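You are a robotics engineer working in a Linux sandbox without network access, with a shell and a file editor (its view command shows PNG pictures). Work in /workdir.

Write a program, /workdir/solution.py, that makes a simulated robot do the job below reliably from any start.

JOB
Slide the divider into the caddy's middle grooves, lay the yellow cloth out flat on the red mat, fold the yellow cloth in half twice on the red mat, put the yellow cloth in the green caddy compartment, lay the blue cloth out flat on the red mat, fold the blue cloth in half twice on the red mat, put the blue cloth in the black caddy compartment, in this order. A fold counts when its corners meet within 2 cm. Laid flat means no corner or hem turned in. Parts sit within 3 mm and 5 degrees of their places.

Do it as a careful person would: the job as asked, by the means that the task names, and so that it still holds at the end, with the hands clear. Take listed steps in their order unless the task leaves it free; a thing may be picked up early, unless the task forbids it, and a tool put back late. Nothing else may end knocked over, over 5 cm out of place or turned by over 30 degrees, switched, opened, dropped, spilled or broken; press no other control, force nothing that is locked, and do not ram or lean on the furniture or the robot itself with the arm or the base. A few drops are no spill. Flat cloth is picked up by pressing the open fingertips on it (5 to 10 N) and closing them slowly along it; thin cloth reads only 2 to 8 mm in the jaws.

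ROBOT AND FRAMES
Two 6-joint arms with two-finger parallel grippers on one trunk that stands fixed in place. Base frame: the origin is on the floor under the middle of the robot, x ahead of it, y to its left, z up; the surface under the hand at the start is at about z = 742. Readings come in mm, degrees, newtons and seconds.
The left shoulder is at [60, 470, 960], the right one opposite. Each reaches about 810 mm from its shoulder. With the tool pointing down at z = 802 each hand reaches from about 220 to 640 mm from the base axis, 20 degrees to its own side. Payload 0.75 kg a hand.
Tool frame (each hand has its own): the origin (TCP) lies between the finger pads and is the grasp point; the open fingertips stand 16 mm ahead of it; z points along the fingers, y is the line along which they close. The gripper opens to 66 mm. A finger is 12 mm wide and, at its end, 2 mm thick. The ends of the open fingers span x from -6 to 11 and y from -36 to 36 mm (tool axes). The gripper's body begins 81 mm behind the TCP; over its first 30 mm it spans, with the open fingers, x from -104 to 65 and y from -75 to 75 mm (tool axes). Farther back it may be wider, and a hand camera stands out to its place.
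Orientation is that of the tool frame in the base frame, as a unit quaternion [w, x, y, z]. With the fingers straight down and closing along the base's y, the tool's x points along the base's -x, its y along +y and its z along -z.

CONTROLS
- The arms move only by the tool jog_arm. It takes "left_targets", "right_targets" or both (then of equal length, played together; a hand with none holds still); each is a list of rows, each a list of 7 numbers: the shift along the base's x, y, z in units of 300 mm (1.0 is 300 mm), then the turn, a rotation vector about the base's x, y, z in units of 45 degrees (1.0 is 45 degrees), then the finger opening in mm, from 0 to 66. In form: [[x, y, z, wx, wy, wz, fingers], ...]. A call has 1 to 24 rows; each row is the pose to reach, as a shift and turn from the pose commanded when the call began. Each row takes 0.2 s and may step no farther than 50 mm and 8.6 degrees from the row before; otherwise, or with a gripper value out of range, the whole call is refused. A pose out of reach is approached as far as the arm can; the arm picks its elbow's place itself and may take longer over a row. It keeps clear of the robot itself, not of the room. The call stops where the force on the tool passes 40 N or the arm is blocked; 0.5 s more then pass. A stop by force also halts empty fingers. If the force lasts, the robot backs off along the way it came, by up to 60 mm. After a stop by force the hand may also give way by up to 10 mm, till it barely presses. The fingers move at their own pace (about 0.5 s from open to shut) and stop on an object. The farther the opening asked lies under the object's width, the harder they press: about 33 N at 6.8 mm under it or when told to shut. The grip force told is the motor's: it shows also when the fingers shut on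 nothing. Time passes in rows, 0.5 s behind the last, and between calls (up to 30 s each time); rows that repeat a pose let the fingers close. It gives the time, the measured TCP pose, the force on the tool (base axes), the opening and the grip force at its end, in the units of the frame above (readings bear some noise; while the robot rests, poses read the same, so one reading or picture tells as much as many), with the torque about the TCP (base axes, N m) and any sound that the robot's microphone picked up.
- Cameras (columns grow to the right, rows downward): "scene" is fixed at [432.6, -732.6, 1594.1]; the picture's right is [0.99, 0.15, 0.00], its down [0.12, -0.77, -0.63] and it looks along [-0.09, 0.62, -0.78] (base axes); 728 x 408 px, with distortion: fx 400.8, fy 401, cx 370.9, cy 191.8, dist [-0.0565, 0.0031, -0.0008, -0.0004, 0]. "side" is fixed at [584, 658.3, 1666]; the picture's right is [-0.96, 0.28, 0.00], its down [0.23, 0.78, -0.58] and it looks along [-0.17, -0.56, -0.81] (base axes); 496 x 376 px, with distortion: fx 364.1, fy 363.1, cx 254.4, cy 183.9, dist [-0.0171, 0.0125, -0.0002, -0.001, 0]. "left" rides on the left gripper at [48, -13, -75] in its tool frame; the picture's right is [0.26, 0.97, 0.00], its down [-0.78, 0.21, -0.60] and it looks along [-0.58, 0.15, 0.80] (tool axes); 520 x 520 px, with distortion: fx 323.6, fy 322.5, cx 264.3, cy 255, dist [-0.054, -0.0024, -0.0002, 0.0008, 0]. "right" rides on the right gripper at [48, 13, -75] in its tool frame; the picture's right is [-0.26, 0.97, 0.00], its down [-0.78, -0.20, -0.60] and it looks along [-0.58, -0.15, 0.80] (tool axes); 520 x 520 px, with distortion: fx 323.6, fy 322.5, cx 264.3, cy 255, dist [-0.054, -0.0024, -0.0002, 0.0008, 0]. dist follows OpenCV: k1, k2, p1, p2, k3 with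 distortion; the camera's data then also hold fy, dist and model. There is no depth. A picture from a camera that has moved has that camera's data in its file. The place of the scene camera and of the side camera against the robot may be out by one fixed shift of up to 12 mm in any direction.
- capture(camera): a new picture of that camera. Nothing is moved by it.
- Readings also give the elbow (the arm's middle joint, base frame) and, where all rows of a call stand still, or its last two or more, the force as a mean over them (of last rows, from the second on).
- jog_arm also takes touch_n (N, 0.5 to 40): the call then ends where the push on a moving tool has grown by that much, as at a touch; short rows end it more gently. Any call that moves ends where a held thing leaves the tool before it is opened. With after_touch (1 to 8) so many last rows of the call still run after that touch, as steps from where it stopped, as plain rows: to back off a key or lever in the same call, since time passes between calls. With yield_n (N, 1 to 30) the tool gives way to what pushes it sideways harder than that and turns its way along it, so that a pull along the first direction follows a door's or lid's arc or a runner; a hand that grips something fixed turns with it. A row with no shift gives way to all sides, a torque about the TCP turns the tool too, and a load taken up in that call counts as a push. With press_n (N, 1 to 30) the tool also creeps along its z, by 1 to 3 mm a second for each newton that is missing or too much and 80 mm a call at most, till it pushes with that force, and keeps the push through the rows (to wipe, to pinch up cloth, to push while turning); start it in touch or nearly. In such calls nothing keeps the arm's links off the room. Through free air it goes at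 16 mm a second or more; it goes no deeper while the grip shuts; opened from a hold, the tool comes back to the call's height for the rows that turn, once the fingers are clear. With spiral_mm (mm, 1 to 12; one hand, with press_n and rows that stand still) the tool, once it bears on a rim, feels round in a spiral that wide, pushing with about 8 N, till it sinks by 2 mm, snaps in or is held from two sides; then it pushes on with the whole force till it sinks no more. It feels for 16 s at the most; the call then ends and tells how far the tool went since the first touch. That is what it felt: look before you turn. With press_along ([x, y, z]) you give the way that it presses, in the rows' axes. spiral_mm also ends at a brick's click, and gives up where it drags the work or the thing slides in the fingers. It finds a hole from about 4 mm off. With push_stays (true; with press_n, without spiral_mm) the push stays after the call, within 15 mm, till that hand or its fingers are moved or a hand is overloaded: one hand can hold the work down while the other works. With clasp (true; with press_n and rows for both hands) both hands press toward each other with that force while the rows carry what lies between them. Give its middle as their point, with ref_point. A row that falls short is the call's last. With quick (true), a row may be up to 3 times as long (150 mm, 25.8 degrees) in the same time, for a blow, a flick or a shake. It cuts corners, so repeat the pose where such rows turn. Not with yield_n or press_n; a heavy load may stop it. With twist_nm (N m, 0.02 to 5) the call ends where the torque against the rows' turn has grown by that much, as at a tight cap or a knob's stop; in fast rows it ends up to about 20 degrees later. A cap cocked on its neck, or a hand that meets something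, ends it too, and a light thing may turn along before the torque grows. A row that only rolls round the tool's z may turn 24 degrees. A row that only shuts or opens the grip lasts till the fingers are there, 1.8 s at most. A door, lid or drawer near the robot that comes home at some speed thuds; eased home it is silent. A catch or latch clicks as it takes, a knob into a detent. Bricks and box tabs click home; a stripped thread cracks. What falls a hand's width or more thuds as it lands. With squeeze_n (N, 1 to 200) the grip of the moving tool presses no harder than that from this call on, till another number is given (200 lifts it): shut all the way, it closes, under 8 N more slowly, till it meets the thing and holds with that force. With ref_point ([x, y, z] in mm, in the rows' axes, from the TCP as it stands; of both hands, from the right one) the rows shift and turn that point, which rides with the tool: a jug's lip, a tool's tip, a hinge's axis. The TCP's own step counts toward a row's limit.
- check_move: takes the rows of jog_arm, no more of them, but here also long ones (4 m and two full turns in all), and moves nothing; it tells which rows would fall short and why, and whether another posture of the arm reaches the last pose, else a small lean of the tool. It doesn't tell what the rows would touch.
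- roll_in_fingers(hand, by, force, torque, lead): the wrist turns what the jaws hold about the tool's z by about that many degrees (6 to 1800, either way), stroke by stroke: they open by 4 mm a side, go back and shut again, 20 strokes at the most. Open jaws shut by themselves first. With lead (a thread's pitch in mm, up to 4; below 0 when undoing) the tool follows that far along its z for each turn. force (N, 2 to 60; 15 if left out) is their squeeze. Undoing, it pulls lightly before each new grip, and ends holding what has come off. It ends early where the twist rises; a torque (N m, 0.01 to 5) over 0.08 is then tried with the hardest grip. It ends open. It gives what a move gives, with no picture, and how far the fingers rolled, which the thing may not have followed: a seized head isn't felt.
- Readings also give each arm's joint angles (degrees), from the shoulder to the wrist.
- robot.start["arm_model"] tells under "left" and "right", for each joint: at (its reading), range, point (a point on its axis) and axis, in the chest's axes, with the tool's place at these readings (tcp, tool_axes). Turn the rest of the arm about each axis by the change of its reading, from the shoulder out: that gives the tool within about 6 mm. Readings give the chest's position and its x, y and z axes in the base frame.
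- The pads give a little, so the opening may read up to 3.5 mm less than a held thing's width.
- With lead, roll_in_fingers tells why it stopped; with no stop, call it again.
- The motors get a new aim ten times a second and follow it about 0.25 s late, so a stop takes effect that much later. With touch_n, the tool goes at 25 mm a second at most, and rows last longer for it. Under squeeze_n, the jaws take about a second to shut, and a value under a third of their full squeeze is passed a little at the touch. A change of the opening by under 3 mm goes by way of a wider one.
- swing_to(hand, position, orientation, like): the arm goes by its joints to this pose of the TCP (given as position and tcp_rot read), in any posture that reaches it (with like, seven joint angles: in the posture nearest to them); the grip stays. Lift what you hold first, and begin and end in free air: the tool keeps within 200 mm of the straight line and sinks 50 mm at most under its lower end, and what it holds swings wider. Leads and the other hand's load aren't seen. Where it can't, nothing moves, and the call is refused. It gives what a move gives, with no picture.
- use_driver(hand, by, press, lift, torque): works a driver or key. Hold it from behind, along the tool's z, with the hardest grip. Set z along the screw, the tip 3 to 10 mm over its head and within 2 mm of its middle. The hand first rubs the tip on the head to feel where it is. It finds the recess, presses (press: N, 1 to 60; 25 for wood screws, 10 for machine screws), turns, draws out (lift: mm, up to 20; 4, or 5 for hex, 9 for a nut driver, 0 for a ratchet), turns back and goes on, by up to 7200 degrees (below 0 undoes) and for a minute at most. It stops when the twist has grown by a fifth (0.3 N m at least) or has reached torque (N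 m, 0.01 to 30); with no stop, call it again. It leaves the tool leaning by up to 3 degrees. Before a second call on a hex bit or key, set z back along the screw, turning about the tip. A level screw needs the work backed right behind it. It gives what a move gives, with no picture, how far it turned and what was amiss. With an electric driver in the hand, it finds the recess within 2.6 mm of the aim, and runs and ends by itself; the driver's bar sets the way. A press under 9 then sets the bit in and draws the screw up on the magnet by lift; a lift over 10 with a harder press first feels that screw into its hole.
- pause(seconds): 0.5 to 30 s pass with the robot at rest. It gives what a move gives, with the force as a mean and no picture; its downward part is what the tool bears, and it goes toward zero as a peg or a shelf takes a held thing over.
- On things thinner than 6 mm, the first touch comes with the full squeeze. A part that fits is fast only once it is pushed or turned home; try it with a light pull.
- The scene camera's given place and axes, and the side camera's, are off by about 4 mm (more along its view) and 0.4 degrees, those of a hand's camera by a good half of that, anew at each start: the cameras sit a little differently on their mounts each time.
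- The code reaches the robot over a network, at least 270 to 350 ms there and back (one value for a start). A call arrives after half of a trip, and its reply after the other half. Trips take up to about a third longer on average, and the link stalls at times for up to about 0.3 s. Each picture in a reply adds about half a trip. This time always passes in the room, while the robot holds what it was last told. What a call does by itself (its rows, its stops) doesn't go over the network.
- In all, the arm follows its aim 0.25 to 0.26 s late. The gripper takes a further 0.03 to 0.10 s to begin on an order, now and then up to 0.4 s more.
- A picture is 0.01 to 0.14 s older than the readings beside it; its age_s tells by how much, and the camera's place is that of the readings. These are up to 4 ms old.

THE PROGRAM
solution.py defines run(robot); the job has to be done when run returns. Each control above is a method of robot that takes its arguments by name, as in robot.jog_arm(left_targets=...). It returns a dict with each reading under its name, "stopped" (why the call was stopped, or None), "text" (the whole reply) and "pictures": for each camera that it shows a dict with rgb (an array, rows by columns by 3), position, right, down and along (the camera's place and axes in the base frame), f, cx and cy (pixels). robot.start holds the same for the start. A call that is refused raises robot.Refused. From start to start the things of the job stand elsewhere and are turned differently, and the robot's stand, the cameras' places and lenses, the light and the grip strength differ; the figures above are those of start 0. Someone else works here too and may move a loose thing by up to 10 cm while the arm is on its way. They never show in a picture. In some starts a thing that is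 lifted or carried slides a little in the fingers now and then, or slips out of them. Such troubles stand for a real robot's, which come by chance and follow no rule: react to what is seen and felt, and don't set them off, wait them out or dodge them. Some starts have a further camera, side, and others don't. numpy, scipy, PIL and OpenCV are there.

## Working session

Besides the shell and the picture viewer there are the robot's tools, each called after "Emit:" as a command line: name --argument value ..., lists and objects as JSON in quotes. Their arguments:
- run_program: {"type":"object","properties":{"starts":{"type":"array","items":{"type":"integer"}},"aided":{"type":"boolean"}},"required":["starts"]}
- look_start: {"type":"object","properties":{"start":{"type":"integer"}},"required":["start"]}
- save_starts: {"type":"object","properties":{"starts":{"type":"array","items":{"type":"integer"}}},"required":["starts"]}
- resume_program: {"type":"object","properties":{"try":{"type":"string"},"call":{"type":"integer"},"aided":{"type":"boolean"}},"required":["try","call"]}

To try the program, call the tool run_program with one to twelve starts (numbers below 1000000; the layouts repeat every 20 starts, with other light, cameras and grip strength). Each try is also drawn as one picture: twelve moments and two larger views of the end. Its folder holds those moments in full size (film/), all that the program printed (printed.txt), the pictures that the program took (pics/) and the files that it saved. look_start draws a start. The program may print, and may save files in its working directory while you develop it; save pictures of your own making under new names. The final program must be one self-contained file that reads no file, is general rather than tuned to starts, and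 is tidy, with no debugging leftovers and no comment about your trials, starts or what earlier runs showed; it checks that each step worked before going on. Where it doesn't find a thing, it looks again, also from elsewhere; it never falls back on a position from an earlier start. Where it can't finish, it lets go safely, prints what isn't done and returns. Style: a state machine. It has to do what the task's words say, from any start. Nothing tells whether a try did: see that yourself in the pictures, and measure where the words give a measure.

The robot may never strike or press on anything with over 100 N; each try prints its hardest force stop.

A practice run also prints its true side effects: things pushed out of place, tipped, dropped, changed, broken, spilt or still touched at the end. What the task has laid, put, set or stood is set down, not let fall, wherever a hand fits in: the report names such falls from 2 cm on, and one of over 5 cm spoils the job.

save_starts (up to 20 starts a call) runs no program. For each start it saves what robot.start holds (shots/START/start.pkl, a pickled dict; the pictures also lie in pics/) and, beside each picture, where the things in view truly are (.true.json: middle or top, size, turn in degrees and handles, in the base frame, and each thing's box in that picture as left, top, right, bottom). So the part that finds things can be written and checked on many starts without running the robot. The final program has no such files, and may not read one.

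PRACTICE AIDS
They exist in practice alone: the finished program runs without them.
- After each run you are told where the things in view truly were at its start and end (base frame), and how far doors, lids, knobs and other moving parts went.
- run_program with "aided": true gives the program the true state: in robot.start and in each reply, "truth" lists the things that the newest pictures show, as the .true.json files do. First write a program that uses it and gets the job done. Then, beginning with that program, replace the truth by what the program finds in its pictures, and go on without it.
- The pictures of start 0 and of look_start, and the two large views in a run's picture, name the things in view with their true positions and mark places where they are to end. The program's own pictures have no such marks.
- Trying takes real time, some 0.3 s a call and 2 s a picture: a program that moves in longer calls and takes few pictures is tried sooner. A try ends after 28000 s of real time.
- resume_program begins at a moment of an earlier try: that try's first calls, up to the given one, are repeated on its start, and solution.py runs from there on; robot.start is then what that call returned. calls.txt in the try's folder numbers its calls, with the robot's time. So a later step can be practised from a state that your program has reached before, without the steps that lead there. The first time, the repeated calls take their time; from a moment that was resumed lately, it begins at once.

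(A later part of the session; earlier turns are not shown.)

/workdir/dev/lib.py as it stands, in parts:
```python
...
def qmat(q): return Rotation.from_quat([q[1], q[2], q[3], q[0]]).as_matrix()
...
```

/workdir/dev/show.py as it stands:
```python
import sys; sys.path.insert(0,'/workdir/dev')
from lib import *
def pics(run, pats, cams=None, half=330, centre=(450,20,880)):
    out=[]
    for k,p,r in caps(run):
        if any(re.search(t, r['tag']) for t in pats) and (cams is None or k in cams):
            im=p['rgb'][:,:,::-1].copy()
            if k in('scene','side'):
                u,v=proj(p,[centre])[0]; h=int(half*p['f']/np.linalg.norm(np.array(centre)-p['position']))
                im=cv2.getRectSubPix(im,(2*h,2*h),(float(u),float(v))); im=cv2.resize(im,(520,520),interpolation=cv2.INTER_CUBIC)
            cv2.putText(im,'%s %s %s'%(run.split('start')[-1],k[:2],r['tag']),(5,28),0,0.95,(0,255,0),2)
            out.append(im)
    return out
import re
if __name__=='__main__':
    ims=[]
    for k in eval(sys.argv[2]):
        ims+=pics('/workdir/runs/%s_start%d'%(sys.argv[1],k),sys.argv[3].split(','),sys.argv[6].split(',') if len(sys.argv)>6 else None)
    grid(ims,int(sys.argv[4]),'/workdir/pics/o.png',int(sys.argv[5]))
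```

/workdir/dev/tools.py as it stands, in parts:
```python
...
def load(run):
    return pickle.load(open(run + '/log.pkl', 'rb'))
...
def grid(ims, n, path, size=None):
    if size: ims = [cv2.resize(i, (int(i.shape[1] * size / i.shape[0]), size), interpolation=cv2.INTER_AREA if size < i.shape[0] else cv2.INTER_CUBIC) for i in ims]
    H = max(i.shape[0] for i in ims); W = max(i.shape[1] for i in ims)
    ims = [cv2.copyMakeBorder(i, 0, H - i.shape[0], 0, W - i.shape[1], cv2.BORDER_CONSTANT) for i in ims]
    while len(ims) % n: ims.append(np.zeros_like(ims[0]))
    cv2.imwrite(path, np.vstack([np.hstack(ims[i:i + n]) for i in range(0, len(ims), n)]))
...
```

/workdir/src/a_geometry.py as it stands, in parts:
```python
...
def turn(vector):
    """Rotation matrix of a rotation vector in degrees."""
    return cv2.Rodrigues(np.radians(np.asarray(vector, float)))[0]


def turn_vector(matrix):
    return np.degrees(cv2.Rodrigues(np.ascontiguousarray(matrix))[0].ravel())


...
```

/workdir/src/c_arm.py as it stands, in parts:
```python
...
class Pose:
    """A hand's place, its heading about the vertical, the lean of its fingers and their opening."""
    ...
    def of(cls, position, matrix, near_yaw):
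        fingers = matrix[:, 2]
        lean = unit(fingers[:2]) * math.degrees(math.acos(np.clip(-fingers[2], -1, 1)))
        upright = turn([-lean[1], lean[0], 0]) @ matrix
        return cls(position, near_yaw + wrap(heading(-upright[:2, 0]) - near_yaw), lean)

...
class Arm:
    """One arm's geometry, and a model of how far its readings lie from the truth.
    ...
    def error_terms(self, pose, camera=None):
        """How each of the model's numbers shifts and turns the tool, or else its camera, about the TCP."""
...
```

View /workdir/pics/o.png

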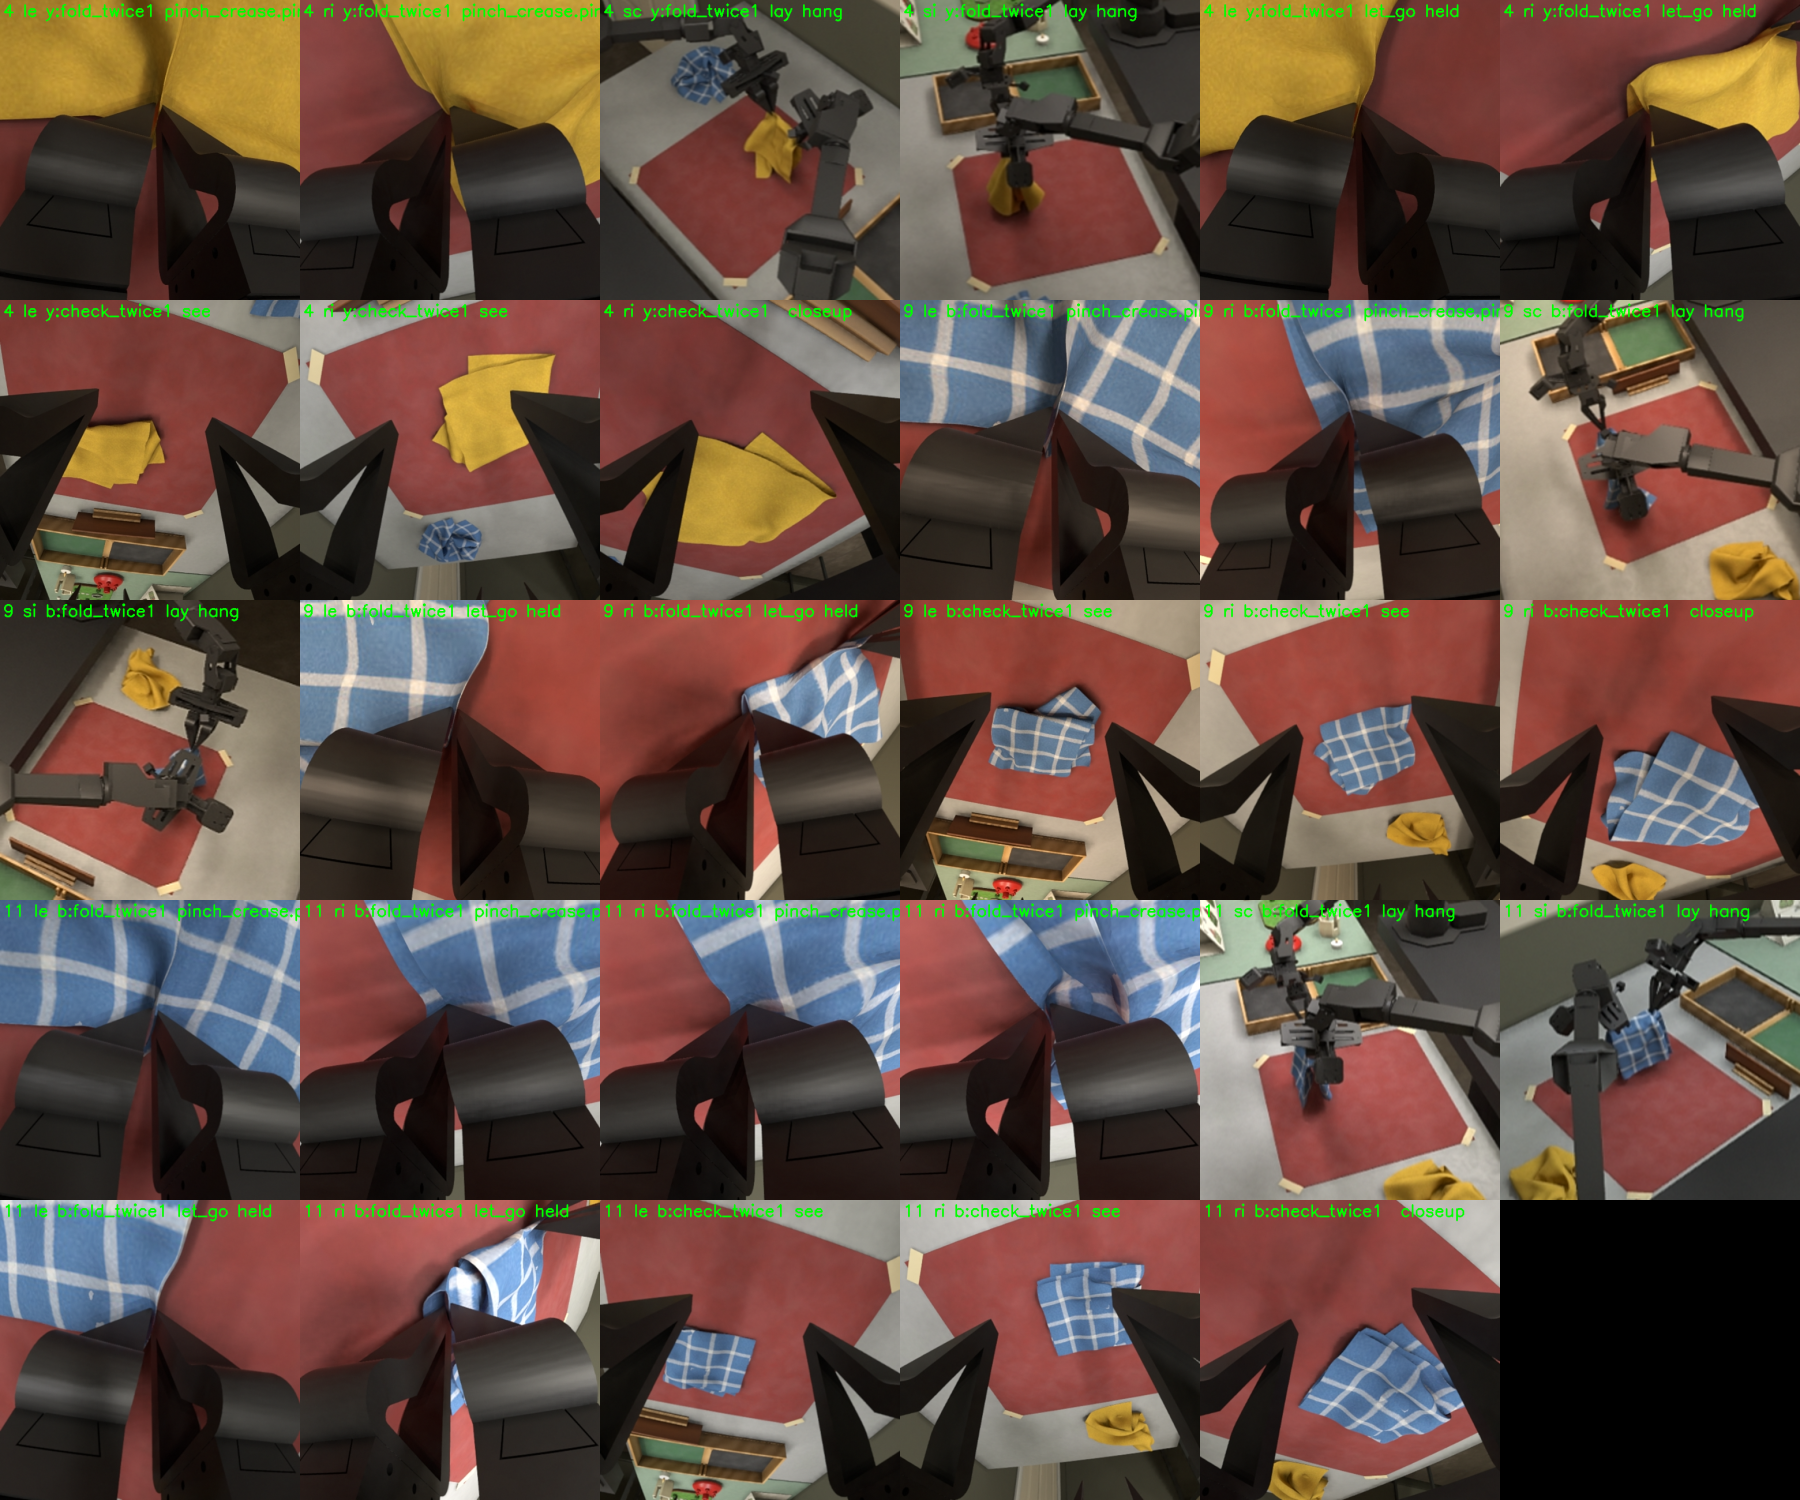

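```bash
cd /workdir/dev; python3 - <<'E'
from show import *
ims=[]
for k in (4,9,11):
    run='/workdir/runs/013_start%d'%k
    a=pics(run,['fold_twice.*hang'],None,half=150,centre=(470,-10,860))
    b=pics(run,['fold_twice.*held'],['right'])
    ims+=a+b+pics(run,['check_twice.*closeup'])
grid(ims,4,'/workdir/pics/o.png',450)
E
for k in 4 9 11; do grep -E "fold_twice" ../runs/013_start$k/trace.txt | cut -c1-260 | sed 's/y:fold_twice1//;s/b:fold_twice1//' | head -22 | tail -16; echo; done | cut -c1-230 | head -60
```

```text
== y:check_once1 -> fold_twice t=248 real=973 43.3k [144 290 145 282] b[ 9 10  6 10]
#117  pinch_crease t=266.2 n24   | l tip[437.5 190.6 938. ] aim[442.6 193.  933.2] yaw36 lean[ -1. -16.] F[ 5. -4.  1.] o53.7 g0 | r tip[518.  -98.1 886.5] aim[512.3 -95.8 875.8] yaw37 lean[10.  8.] F[ 5.  4. -1.] o50.0 g0
#118  pinch_crease t=269.7 n13   | l tip[441.9  97.9 846.4] aim[444.6  90.3 844.7] yaw98 lean[  4. -25.] F[-4.  4.  1.] o48.6 g0 | r tip[458.5 -30.9 853. ] aim[460.3 -31.5 841.7] yaw8 lean[4. 8.] F[-8. -9. -0.] o45.6 g0
#121  pinch_crease.pinch.pinch.touch_down t=273.0 n3   | l tip[447.2  86.8 769.2] aim[444.6  90.3 764.7] yaw98 lean[  4. -27.] F[ 0. -1.  3.] o48.6 g0 | r tip[458.8 -29.7 766.5] aim[460.2 -31.7 761.8] yaw7 lean[4. 9.] F[1. 2. 2.] 
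#122  pinch_crease.pinch.pinch.touch_down t=274.5 n3   | l tip[440.8  90.9 746.2] aim[442.7  92.7 745.7] yaw97 lean[  3. -27.] F[ 1. -1.  3.] o48.6 g0 | r tip[457.8 -32.9 745.5] aim[461.4 -32.6 742.8] yaw7 lean[3. 8.] F[-11. -10. 
#123  pinch_crease.pinch.pinch t=278.2 n14   | l tip[442.6  87.7 746.4] aim[440.8  90.9 746.2] yaw97 lean[  4. -28.] F[-3.  2. 10.] o2.5 g18 | r tip[467.4 -15.8 743.2] aim[454.4  -5.4 745.5] yaw6 lean[3. 8.] F[ -7. -10.   9.] o8.6
#124  pinch_crease.pinch.pinch t=279.5 n2   | l tip[442.6  87.7 746.5] aim[442.6  87.7 746.4] yaw97 lean[  4. -28.] F[-3.  1. 10.] o2.5 g18 | r tip[467.4 -15.7 743.2] aim[467.4 -15.8 743.2] yaw6 lean[3. 8.] F[ -7. -11.  10.] o8.6 
#125  pinch_crease.pinch.pinch t=280.7 n2   | l tip[442.6  87.7 746.5] aim[442.6  87.7 746.5] yaw97 lean[  4. -28.] F[-3.  2. 10.] o2.5 g18 | r tip[467.5 -15.6 743.3] aim[467.4 -15.7 743.2] yaw6 lean[3. 8.] F[ -7. -11.  10.] o8.6 
#126  pinch_crease.pinch.pinch t=282.2 n3   | r tip[468.1 -12.  743.8] aim[467.5 -15.6 743.3] yaw6 lean[4. 9.] F[5. 2. 9.] o1.3 g22
PINCH  True [('left', 2.5, 17.9), ('right', 1.3, 22.4)]
#129  lay t=286.2 n10   | l tip[538.   42.9 903.4] aim[540.4  38.4 916.7] yaw84 lean[  2. -26.] F[-11.   7.  -1.] o2.0 g17 | r tip[529.5 -51.  892. ] aim[539.  -59.  915.7] yaw-8 lean[ 0. 26.] F[12.  8. -0.] o0.7 g23
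#132  lay t=290.5 n11   | l tip[352.2  43.9 752.7] aim[345.5  40.2 752.8] yaw84 lean[ 16. -24.] F[ 5. -5. -2.] o2.0 g17 | r tip[346.  -65.6 764.1] aim[345.6 -60.5 752.6] yaw-7 lean[16. 25.] F[ 5.  4. -5.] o0.7 g24
#135  let_go.let_go t=293.8 n6   | l tip[325.7  80.  820.8] aim[330.9  84.6 821.2] yaw83 lean[ 15. -25.] F[ 3. -4. -3.] o21.9 g0 | r tip[ 323.1 -102.6  823.6] aim[ 324.6 -107.2  820.7] yaw-7 lean[16. 25.] F[ 2.  5. -3.] o22.1 g0
==  -> check_twice t=294 real=1129 

== b:check_once1 -> fold_twice t=206 real=831 43.2k [127 292 144 298] b[10  7  4  7]
#103  pinch_crease t=224.7 n24   | l tip[402.3 187.3 938.2] aim[406.2 186.9 935.9] yaw33 lean[  1. -17.] F[ 4. -3. -1.] o53.2 g0 | r tip[500.8 -94.1 887.9] aim[494.6 -95.4 875.9] yaw42 lean[7. 5.] F[10.  9. -1.] o50.7 g0
#104  pinch_crease t=228.3 n14   | l tip[413.   99.4 848.5] aim[416.   93.2 844.3] yaw100 lean[  6. -28.] F[-4.  3.  0.] o48.5 g0 | r tip[432.  -26.4 854. ] aim[436.1 -25.6 842.7] yaw10 lean[0. 4.] F[-7. -9. -0.] o45.5 g0
#107  pinch_crease.pinch.pinch.touch_down t=232.0 n3   | l tip[419.   89.5 767. ] aim[415.8  93.2 764.3] yaw100 lean[  6. -29.] F[-2.  1.  3.] o48.5 g0 | r tip[436.7 -22.7 767.4] aim[436.1 -25.6 762.8] yaw9 lean[-0.  5.] F[-1.  0.
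#108  pinch_crease.pinch.pinch.touch_down t=233.7 n3   | l tip[412.5  92.8 746.7] aim[413.7  95.3 745.3] yaw99 lean[  5. -30.] F[ 2. -1.  1.] o45.9 g0 | r tip[434.7 -27.  744.9] aim[435.8 -27.6 743.8] yaw10 lean[-1.  5.] F[-1. -0.
#109  pinch_crease.pinch.pinch t=237.4 n14   | l tip[416.1  91.6 746.1] aim[412.5  92.8 746.7] yaw100 lean[  5. -30.] F[-2.  2. 10.] o2.2 g32 | r tip[441.9  -9.1 744.2] aim[429.9   0.1 744.9] yaw9 lean[-1.  5.] F[ -8. -12.   8.] o
#110  pinch_crease.pinch.pinch t=238.7 n2   | l tip[416.2  91.4 746.2] aim[416.1  91.6 746.1] yaw100 lean[  5. -30.] F[-2.  1.  8.] o2.2 g32 | r tip[441.9  -9.  744.3] aim[441.9  -9.1 744.2] yaw9 lean[-1.  5.] F[ -7. -12.   9.] o7
#111  pinch_crease.pinch.pinch t=239.9 n2   | l tip[416.2  91.3 746.2] aim[416.2  91.4 746.2] yaw100 lean[  5. -30.] F[-1.  3. 10.] o2.2 g31 | r tip[441.9  -8.8 744.3] aim[441.9  -9.  744.3] yaw9 lean[-1.  5.] F[ -7. -11.   9.] o7
#112  pinch_crease.pinch.pinch t=243.0 n3   | r tip[442.8  -5.5 753.4] aim[441.9  -8.8 744.3] yaw9 lean[-1.  6.] F[-4. -3.  1.] o1.6 g33
PINCH  True [('left', 2.2, 31.5), ('right', 1.6, 32.9)]
#115  lay t=247.4 n12   | l tip[535.4  43.7 902. ] aim[539.8  38.2 916.9] yaw84 lean[  5. -23.] F[-10.   7.  -1.] o2.2 g31 | r tip[529.2 -54.4 897. ] aim[539.9 -57.6 916.8] yaw-6 lean[-1. 37.] F[-11.  -6.  -0.] o1.6 g33
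#118  lay t=251.9 n11   | l tip[351.3  41.3 754.5] aim[345.9  39.1 752.7] yaw84 lean[ 15. -20.] F[ 5. -4. -1.] o2.2 g32 | r tip[348.2 -61.  752.8] aim[344.8 -58.5 752.9] yaw-6 lean[15. 38.] F[ 5.  4. -3.] o1.6 g33
#121  let_go.let_go t=255.3 n6   | l tip[326.4  75.6 820.1] aim[330.5  79.1 822.4] yaw84 lean[ 15. -20.] F[ 3. -5. -2.] o22.1 g0 | r tip[ 323.7 -105.4  817.7] aim[ 326.9 -110.3  815.9] yaw-6 lean[15. 38.] F[ 2.  3. -4.] o21.6 g0
==  -> check_twice t=255 real=1030 

PINCH  False [('left', 1.6, 21.9), ('right', 0.2, 2.6)]
#114  pinch_crease.unpinch t=253.8 n8   | r tip[460.7  -0.3 747.5] aim[466.2 -12.6 745.6] yaw8 lean[11.  8.] F[4. 6. 8.] o47.9 g0
#115  pinch_crease.unpinch t=255.0 n2   | r tip[452.4  -9.3 767. ] aim[460.9  -0.6 797.3] yaw7 lean[9. 5.] F[ 5.  6. -3.] o48.3 g0
#116  pinch_crease.pinch.pinch.touch_down t=256.6 n1   | r tip[457.1 -23.9 765.7] aim[457.1 -25.2 762.8] yaw8 lean[10.  6.] F[ 9. 12. -2.] o44.9 g0
#117  pinch_crease.pinch.pinch.touch_down t=257.9 n2   | r tip[459.8 -20.9 761.8] aim[456.9 -25.9 743.8] yaw8 lean[11.  7.] F[1. 3. 2.] o44.9 g0
#118  pinch_crease.pinch.pinch t=261.6 n14   | r tip[468.8  -7.6 745.6] aim[456.    6.4 761.8] yaw7 lean[12.  7.] F[-10. -13.   8.] o6.3 g5
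#119  pinch_crease.pinch.pinch t=264.4 n3   | r tip[469.1  -8.4 748.7] aim[468.8  -7.6 745.6] yaw7 lean[12.  7.] F[-5. -6.  1.] o0.0 g21
PINCH  False [('right', 0.0, 21.4)]
#121  pinch_crease.unpinch t=268.0 n8   | r tip[467.7   3.1 748.1] aim[469.1  -8.4 748.7] yaw8 lean[12.  9.] F[-2.  1.  9.] o47.7 g0
#122  pinch_crease.unpinch t=269.3 n2   | r tip[465.4  -5.5 772.5] aim[467.8   2.9 798. ] yaw8 lean[11.  7.] F[10. 12. -3.] o48.2 g0
#123  pinch_crease.pinch.pinch.touch_down t=270.9 n1   | r tip[455.8 -27.7 762.4] aim[457.1 -25.2 762.8] yaw8 lean[10.  6.] F[ 2.  4. -3.] o45.1 g0
#124  pinch_crease.pinch.pinch.touch_down t=272.2 n2   | r tip[458.9 -24.  755.7] aim[457.8 -23.3 743.8] yaw8 lean[11.  7.] F[-9. -9.  2.] o45.1 g0
#125  pinch_crease.pinch.pinch t=275.8 n14   | r tip[471.2  -3.1 744.9] aim[455.2   3.2 755.7] yaw7 lean[12.  7.] F[-0. -5.  5.] o2.0 g10
#126  pinch_crease.pinch.pinch t=278.0 n3   | r tip[471.5  -3.  744.9] aim[471.2  -3.1 744.9] yaw7 lean[12.  7.] F[ 0. -1.  0.] o1.9 g28
PINCH  True [('right', 1.9, 27.9)]
#128  lay t=282.4 n14   | l tip[535.3  42.2 901.6] aim[539.4  39.  917. ] yaw82 lean[  8. -22.] F[-11.   7.  -1.] o1.6 g21 | r tip[527.8 -49.2 903.1] aim[540.1 -58.  916.9] yaw-9 lean[-1. 45.] F[-1.  0. -0.] o1.9 g28
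```

View /workdir/pics/o.png

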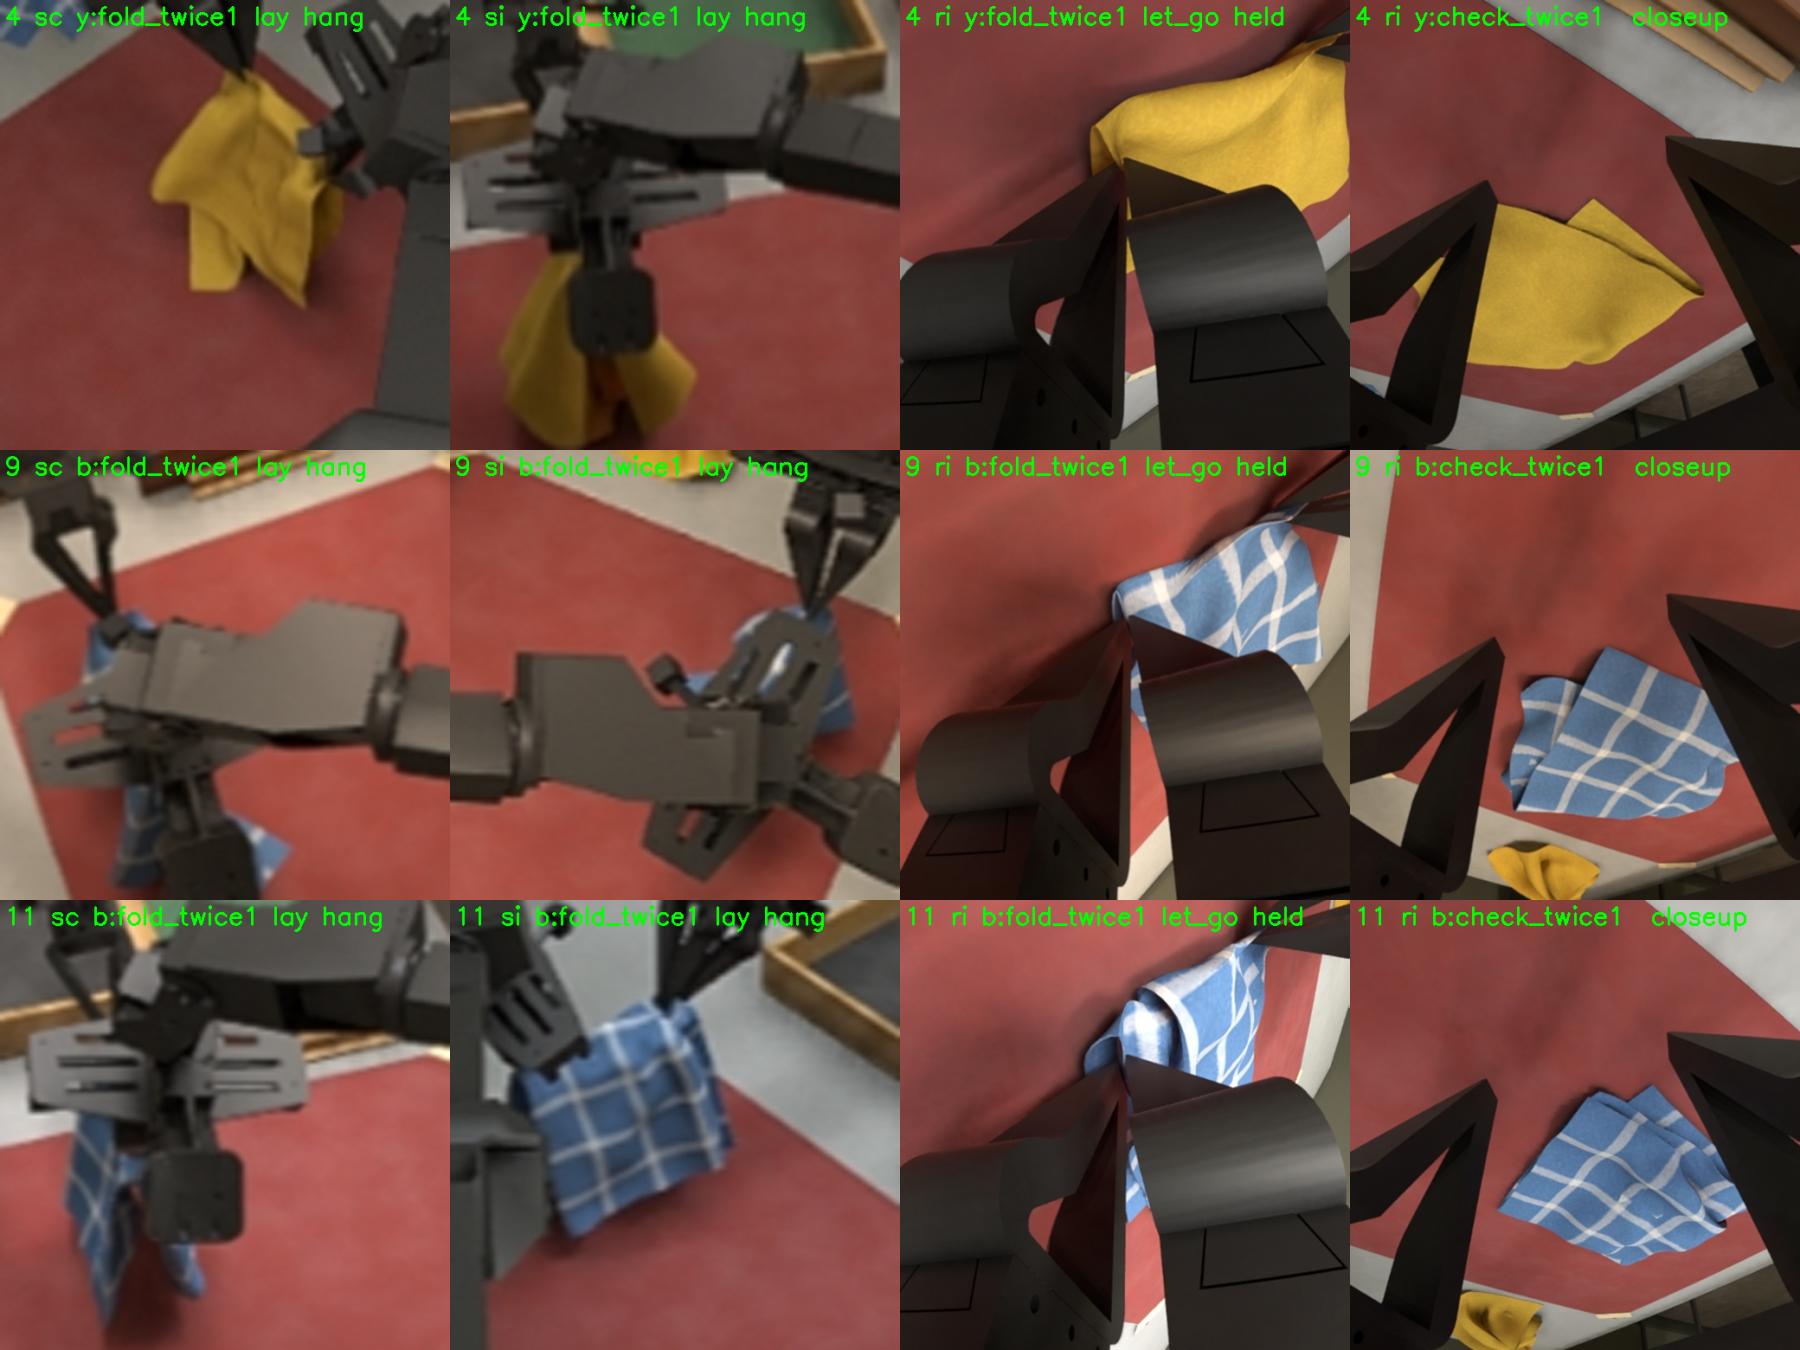

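```bash
cd /workdir/dev; python3 - <<'E'
from show import *
ims=[]
for k in (4,9,11):
    run='/workdir/runs/013_start%d'%k
    ims+=pics(run,['stow.*shut'],['right'])
    ims+=pics(run,['stow.*hang'],['scene'],half=170,centre=(450,-480,860))
    ims+=pics(run,['stow.*held'],['right'])+pics(run,['check_stowed'])
grid(ims,4,'/workdir/pics/o.png',400)
E
```

```text
(no output)
```

View /workdir/pics/o.png

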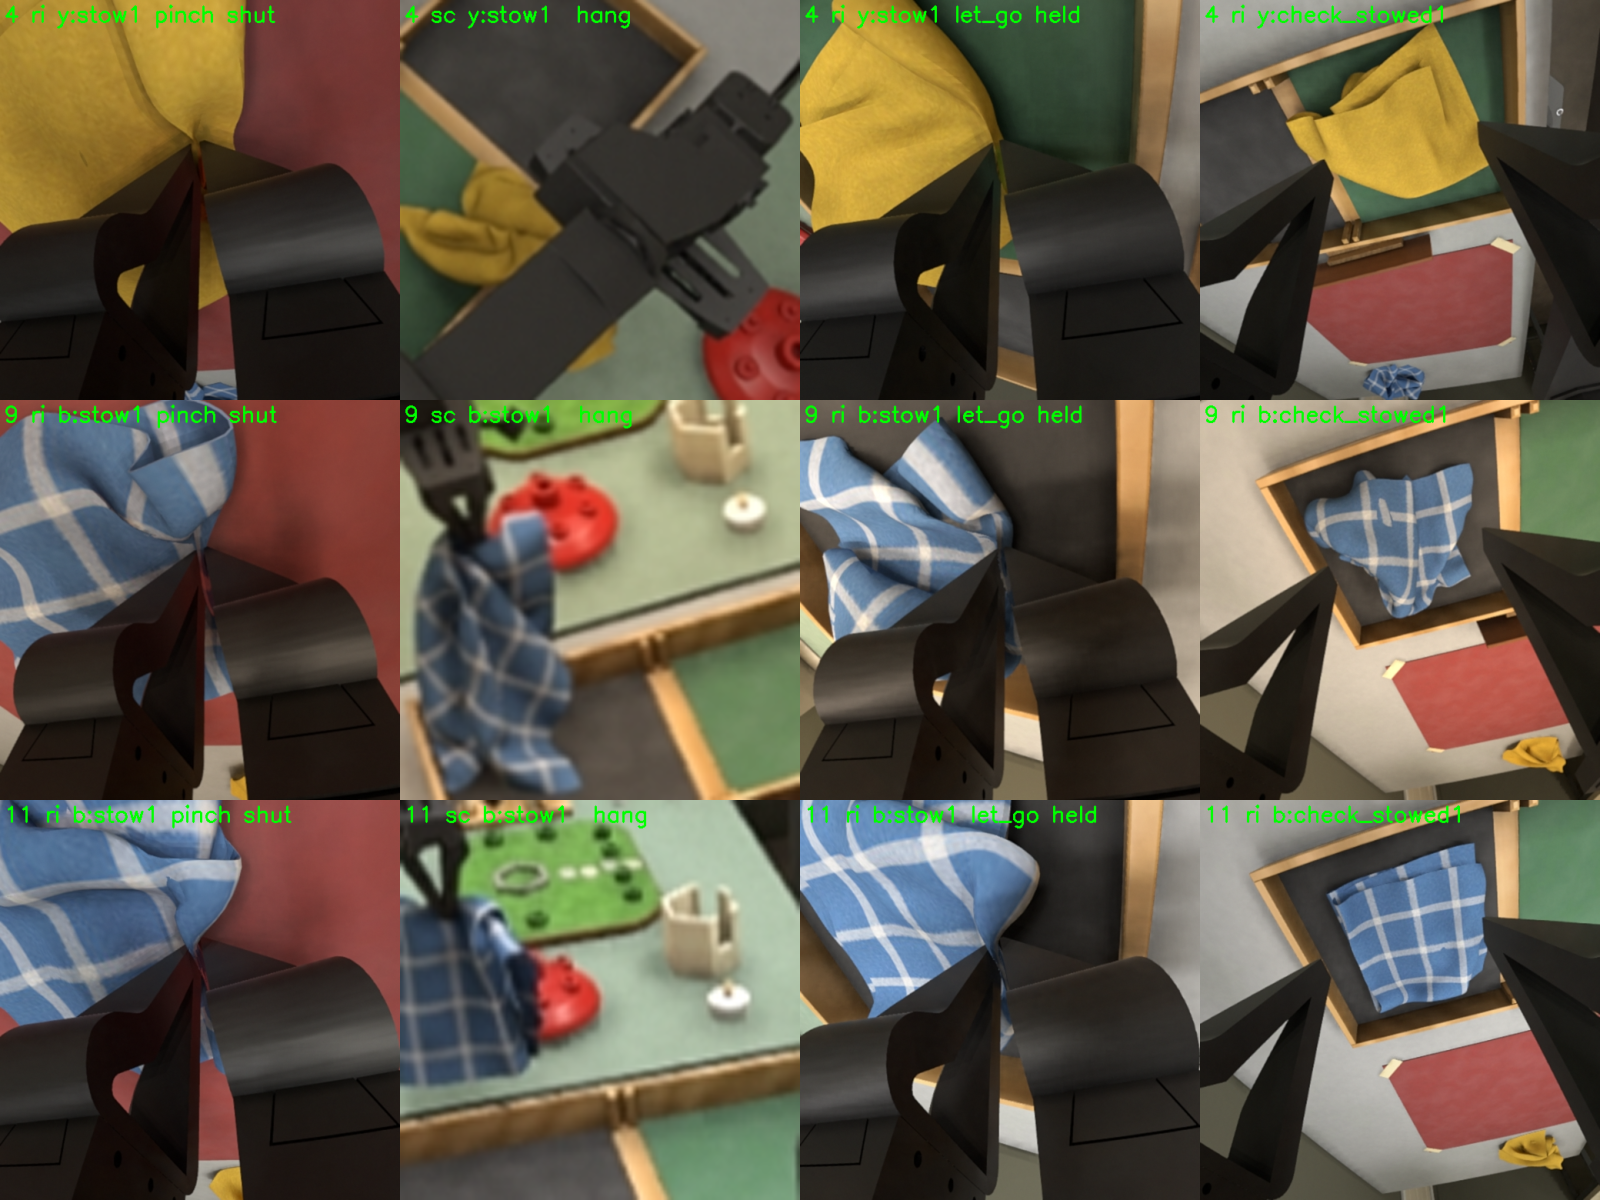

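```bash
cd /workdir/dev; cat > fr1.py <<'E'
from lib import *
import sys
def pose_of(r,h):
    p=np.array(r[h+'_position'],float); return p,qmat(r[h+'_tcp_rot'])
def sequences(run,h):
    """calls of one hand with commanded rows accumulated; broken at presses and stops"""
    log=load(run); i=int(run.split('start')[-1]); st=pickle.load(open(f'/workdir/shots/{i%20}/start.pkl','rb'))
    arm=Arm(h,st); out=[]; prev=st
    for name,kw,rep in log:
        if name!='jog_arm': continue
        if h+'_targets' in kw:
            out.append(dict(rows=np.array(kw[h+'_targets']),press='press_n' in kw,stop=rep['stopped'],reach='out of reach' in rep['text'],before=pose_of(prev,h),after=pose_of(rep,h),tag=rep['tag'],q=np.array(rep[h+'_joint angles']),F=np.array(rep[h+'_contact_force']),T=np.array(rep[h+'_ft_torque']),both=len([k for k in kw if 'targets' in k])))
        prev=rep
    return arm,out
def jac(arm,p,R): return arm.error_terms(Pose.of(p,R,0))[:,:6]
if __name__=='__main__':
    arm,calls=sequences('/workdir/runs/013_start%s'%sys.argv[1],sys.argv[2])
    C=None
    for c in calls[:int(sys.argv[3])]:
        if C is None: C=c['before']; print('--')
        path=[C]+[(C[0]+r[:3]*300,turn(r[3:6]*45)@C[1]) for r in c['rows']]
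        s=np.zeros(6)
        for a,b in zip(path[:-1],path[1:]):
            d=np.linalg.solve(jac(arm,*b),np.r_[b[0]-a[0],turn_vector(b[1]@a[1].T)]); s=np.clip(s+d,-1,1)
        C=path[-1]; e=np.r_[C[0]-c['after'][0],turn_vector(C[1]@c['after'][1].T)]
        print(c['tag'][-22:].ljust(22),'P' if c['press'] else ' ',e.round(1),np.linalg.solve(jac(arm,*c['after']),e).round(2),s.round(1))
E
python3 fr1.py 4 right 42 | sed 's/  */ /g'
```

```text
--
start [ 1.3 0.5 1.7 -0.1 -0.9 0.2] [ 0.25 -0.18 -0.08 -0.81 -0.18 0.36] [ 0.2 -1. 1. -0.1 -1. -1. ]
start [ 3. 1.6 -0.4 -0.3 -1.9 -0.6] [ 0.69 0.02 0.34 -2.72 -1.85 2.76] [-1. -0.6 1. 1. -1. -1. ]
start [ 4.9 -1.5 3.2 0.6 -3.1 0.1] [-0.07 -2.08 3.96 -0.62 -4.89 -0.74] [-1. 1. -1. 0.6 1. -1. ]
start [-1.2 2.7 14.5 1. -3.9 -0.1] [ 0.75 -4. 4.32 -1.21 -4.14 0.54] [ 1. -1. -1. -0.9 1. 1. ]
start [-4.1 -3.9 2.1 -0. -2.1 -0.5] [ 0.77 -2.36 3.02 -1.6 -2.04 0.82] [ 1. -1. 0.7 -1. 1. 1. ]
y:inspect1 see [ 1.6 -2.4 -1.8 1. -2.7 0.2] [-0.02 -3.4 6.12 -0.97 -5.43 -1.03] [-1. 1. -1. 1. 0.7 -1. ]
y:draw_out1 park [-1.4 -4.6 -5.3 -1.4 -1.1 -0.7] [ 0.24 -0.94 1.87 -1.54 -1.75 0.95] [-1. -1. 1. -1. -0.5 1. ]
y:take_tail1 see [ 0.8 3.6 1.6 0. -2.3 0. ] [ 0.81 -0.61 1.02 -1.88 -2.06 0.4 ] [ 1. 1. -1. -0.6 1. -1. ]
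y:take_tail1 take [ 0.5 1.1 -4.9 0.6 -1.8 0.1] [ 0.44 -1.2 3.17 -1.27 -3.29 -0.26] [ 1. 1. -0. 1. -1. -1.]
pinch.pinch.touch_down [-1.4 5.5 -1.7 0.8 -2.1 0.6] [ 0.87 -0.27 0.74 -1.49 -2.19 0.35] [ 0.9 1. -0.8 -1. -1. 0. ]
pinch.pinch.touch_down [-3.3 4.2 -3.5 0.5 -2. 0.3] [ 0.99 -0.41 1.39 -1.56 -2.36 0.77] [ 0.7 1. -1. -0.3 -0.1 0.5]
tail1 take.pinch.pinch P [ 0.8 1.3 -3.1 0.5 -1.8 -0.2] [ 0.48 -0.87 2.26 -1.43 -2.73 0.68] [0. 0. 0. 0. 0. 0.]
tail1 take.pinch.pinch [ 1. 1.2 -3.1 0.3 -1.8 -0.1] [ 0.48 -0.52 1.54 -1.54 -2.12 0.69] [0. 0. 0. 0. 0. 0.]
y:take_tail1 lay [ 1.1 -3.7 5.4 0.5 -2.8 -0.9] [ 0.17 -3.21 5.9 -1.57 -5.3 0.38] [-1. 1. -0.3 -0.3 -1. -1. ]
y:take_tail1 lay [ 1.7 4.9 11.2 1.3 -2.4 -0.2] [ 0.74 -1.83 0.81 -1.75 -1.34 2. ] [ 1. -1. 1. -1. -1. 1.]
y:take_neighbour1 lay [-5. -0.6 13.2 2.8 -1.9 0.3] [ 0.71 -2.82 1.38 -0.35 -1.94 0.17] [ 1. -1. 1. 1. -0.2 -1. ]
y:take_neighbour1 lay [ 5.9 1.7 12.5 2.6 -2.7 -0.1] [-0.42 -2.86 4.04 1.32 -4.77 -1.25] [-1. 1. -1. 1. -1. -1.]
rt_again.let_go.let_go [ 4.8 1.5 24.7 2.8 -2.7 -0.6] [-0.38 -3.77 3.27 1.13 -3.27 -0.48] [-0.2 -1. 1. -0.2 1. 0.3]
y:inspect2 see [-5.8 1.8 15.7 1.2 -3. -0.3] [ 0.83 -4.43 4.82 -0.87 -3.6 0.72] [ 1. 0.2 -1. -1. 1. 1. ]
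y:smooth1 take [ 0. 0.9 8. -0.2 -1.9 -0.4] [ 0.75 -1.13 0.13 -1.69 -0.09 1.8 ] [ 1. 0.5 1. -0.6 -1. 1. ]
pinch.pinch.touch_down [ 4.1 -0.3 3.9 -0.2 -1.6 -0.3] [ 0.19 -0.6 0.14 -1.76 -0.48 1.53] [-1. 1. 1. 1. -1. -1.]
pinch.pinch.touch_down [ 6.3 3.8 3.9 -0.1 -1.9 -0.3] [ 0.38 -0.12 -0.86 -2.03 -0.25 1.96] [-0.8 1. -1. 0.1 -1. -1. ]
ooth1 take.pinch.pinch P [ 3.1 2. 3.7 -0.3 -1.6 -0.1] [ 0.47 -0.41 -0.2 -1.8 -0.3 1.72] [0. 0. 0. 0. 0. 0.]
ooth1 take.pinch.pinch P [ 3.1 2. 3.7 -0.3 -1.6 -0.1] [ 0.47 -0.41 -0.2 -1.8 -0.3 1.72] [0. 0. 0. 0. 0. 0.]
ooth1 take.pinch.pinch P [ 3.1 2. 3.7 -0.3 -1.6 -0.1] [ 0.47 -0.41 -0.2 -1.8 -0.3 1.72] [0. 0. 0. 0. 0. 0.]
ooth1 take.pinch.pinch [ 3.2 1.5 3.7 -0.4 -1.7 -0.3] [ 0.47 -0.45 -0.12 -1.94 -0.33 1.97] [0. 0. 0. 0. 0. 0.]
y:smooth1 lay [ 1.4 -0.4 15.6 0.4 -2.4 -1. ] [ 0.39 -1.39 0.41 -1.77 -1.4 1.28] [-1. 1. -0.3 1. -1. -1. ]
y:smooth1 lay [ 0.6 6.5 14.1 0.6 -2.5 -0.5] [ 1.25 -2.04 0.12 -2.35 -0.12 3.42] [ 1. -1. 1. -1. -1. 1.]
:smooth1 let_go.let_go [ 2.6 9. 19.8 1.2 -2.4 0.2] [ 1.04 -2.13 -1.14 -1.68 0.84 1.93] [-0. -1. -1. 0.3 1. -0.5]
y:inspect3 see [ 0.6 -0.1 13.9 1.1 -2.6 0.2] [ 0.21 -2.02 0.76 -0.75 -1.44 -0.32] [-1. 1. -1. 1. 1. -1.]
y:unroll1 sweep [ 0.3 5.4 11.1 -0.8 -1.5 -0.6] [ 1.08 -0.65 -0.95 -2.54 0.86 2.81] [ 1. 1. 1. -1. -1. 1.]
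roll1 sweep.touch_down [-0.2 5.6 10.1 -0.3 -1.2 -0.8] [ 0.94 -0.84 -0.38 -2.09 0.42 2.89] [ 0.1 1. 0.7 0.9 -1. 0.4]
roll1 sweep.touch_down [ 0.3 4.3 8.2 -0.7 -1.1 -0.6] [ 0.86 -0.61 -0.51 -2.45 0.62 2.88] [-0. 1. 0.2 0.5 -1. 0. ]
y:unroll1 sweep P [ 13.3 -12.1 8.1 -1.2 -1.6 -1.7] [-0.94 -0.25 -1.07 -2.47 0.6 1.65] [-1. 1. -1. 1. 1. -1.]
y:unroll1 sweep [ 8.8 5.6 33.2 0.1 -3.3 -0.4] [ 0.6 -2.15 -1.84 -2.2 0.99 1.66] [-0. -1. -1. 0.2 1. -0.2]
y:inspect4 see [-3.6 3.6 12.8 1. -2.5 0.5] [ 0.77 -3.06 3.01 -0.78 -2.6 -0.38] [ 1. 1. -1. 1. 1. -1.]
y:pull1 sweep [-1.7 3. 5.7 -0.9 -1.2 -0.6] [ 1.03 -0.32 -0.75 -1.71 0.99 2.57] [ 1. 1. 1. -1. -1. 1.]
pull1 sweep.touch_down [ 3.3 1.7 5.6 -0.9 -0.9 -1.1] [ 0.33 -0.13 -1.18 -1.65 1.35 2.53] [-0.7 1. 1. 1. -1. 0.4]
pull1 sweep.touch_down [ 8.6 4. 5.4 -0.3 -1.6 -0.3] [ 0.08 0.12 -1.71 -1.93 0.74 1.68] [-1. 1. -1. 0.2 -1. -0.7]
y:pull1 sweep P [-13.6 6.7 5.2 -1.2 -0.5 0.7] [ 2.39 -0.58 -0.23 -1.54 1.42 2.79] [ 1. -1. 1. 0.3 -1. 1. ]
y:pull1 sweep [ 4. 8.6 20.4 0.6 -1.8 -0.1] [ 0.69 -1.67 -1.87 -1.51 1.92 1.8 ] [-0.1 -1. -1. 0.1 1. -0.2]
y:inspect5 see [ 0. -1.4 11.6 1.1 -2.7 -0.2] [ 0.14 -3.77 4.52 -0.95 -3.61 -0.47] [-1. 1. -1. 1. 1. -1.]
```

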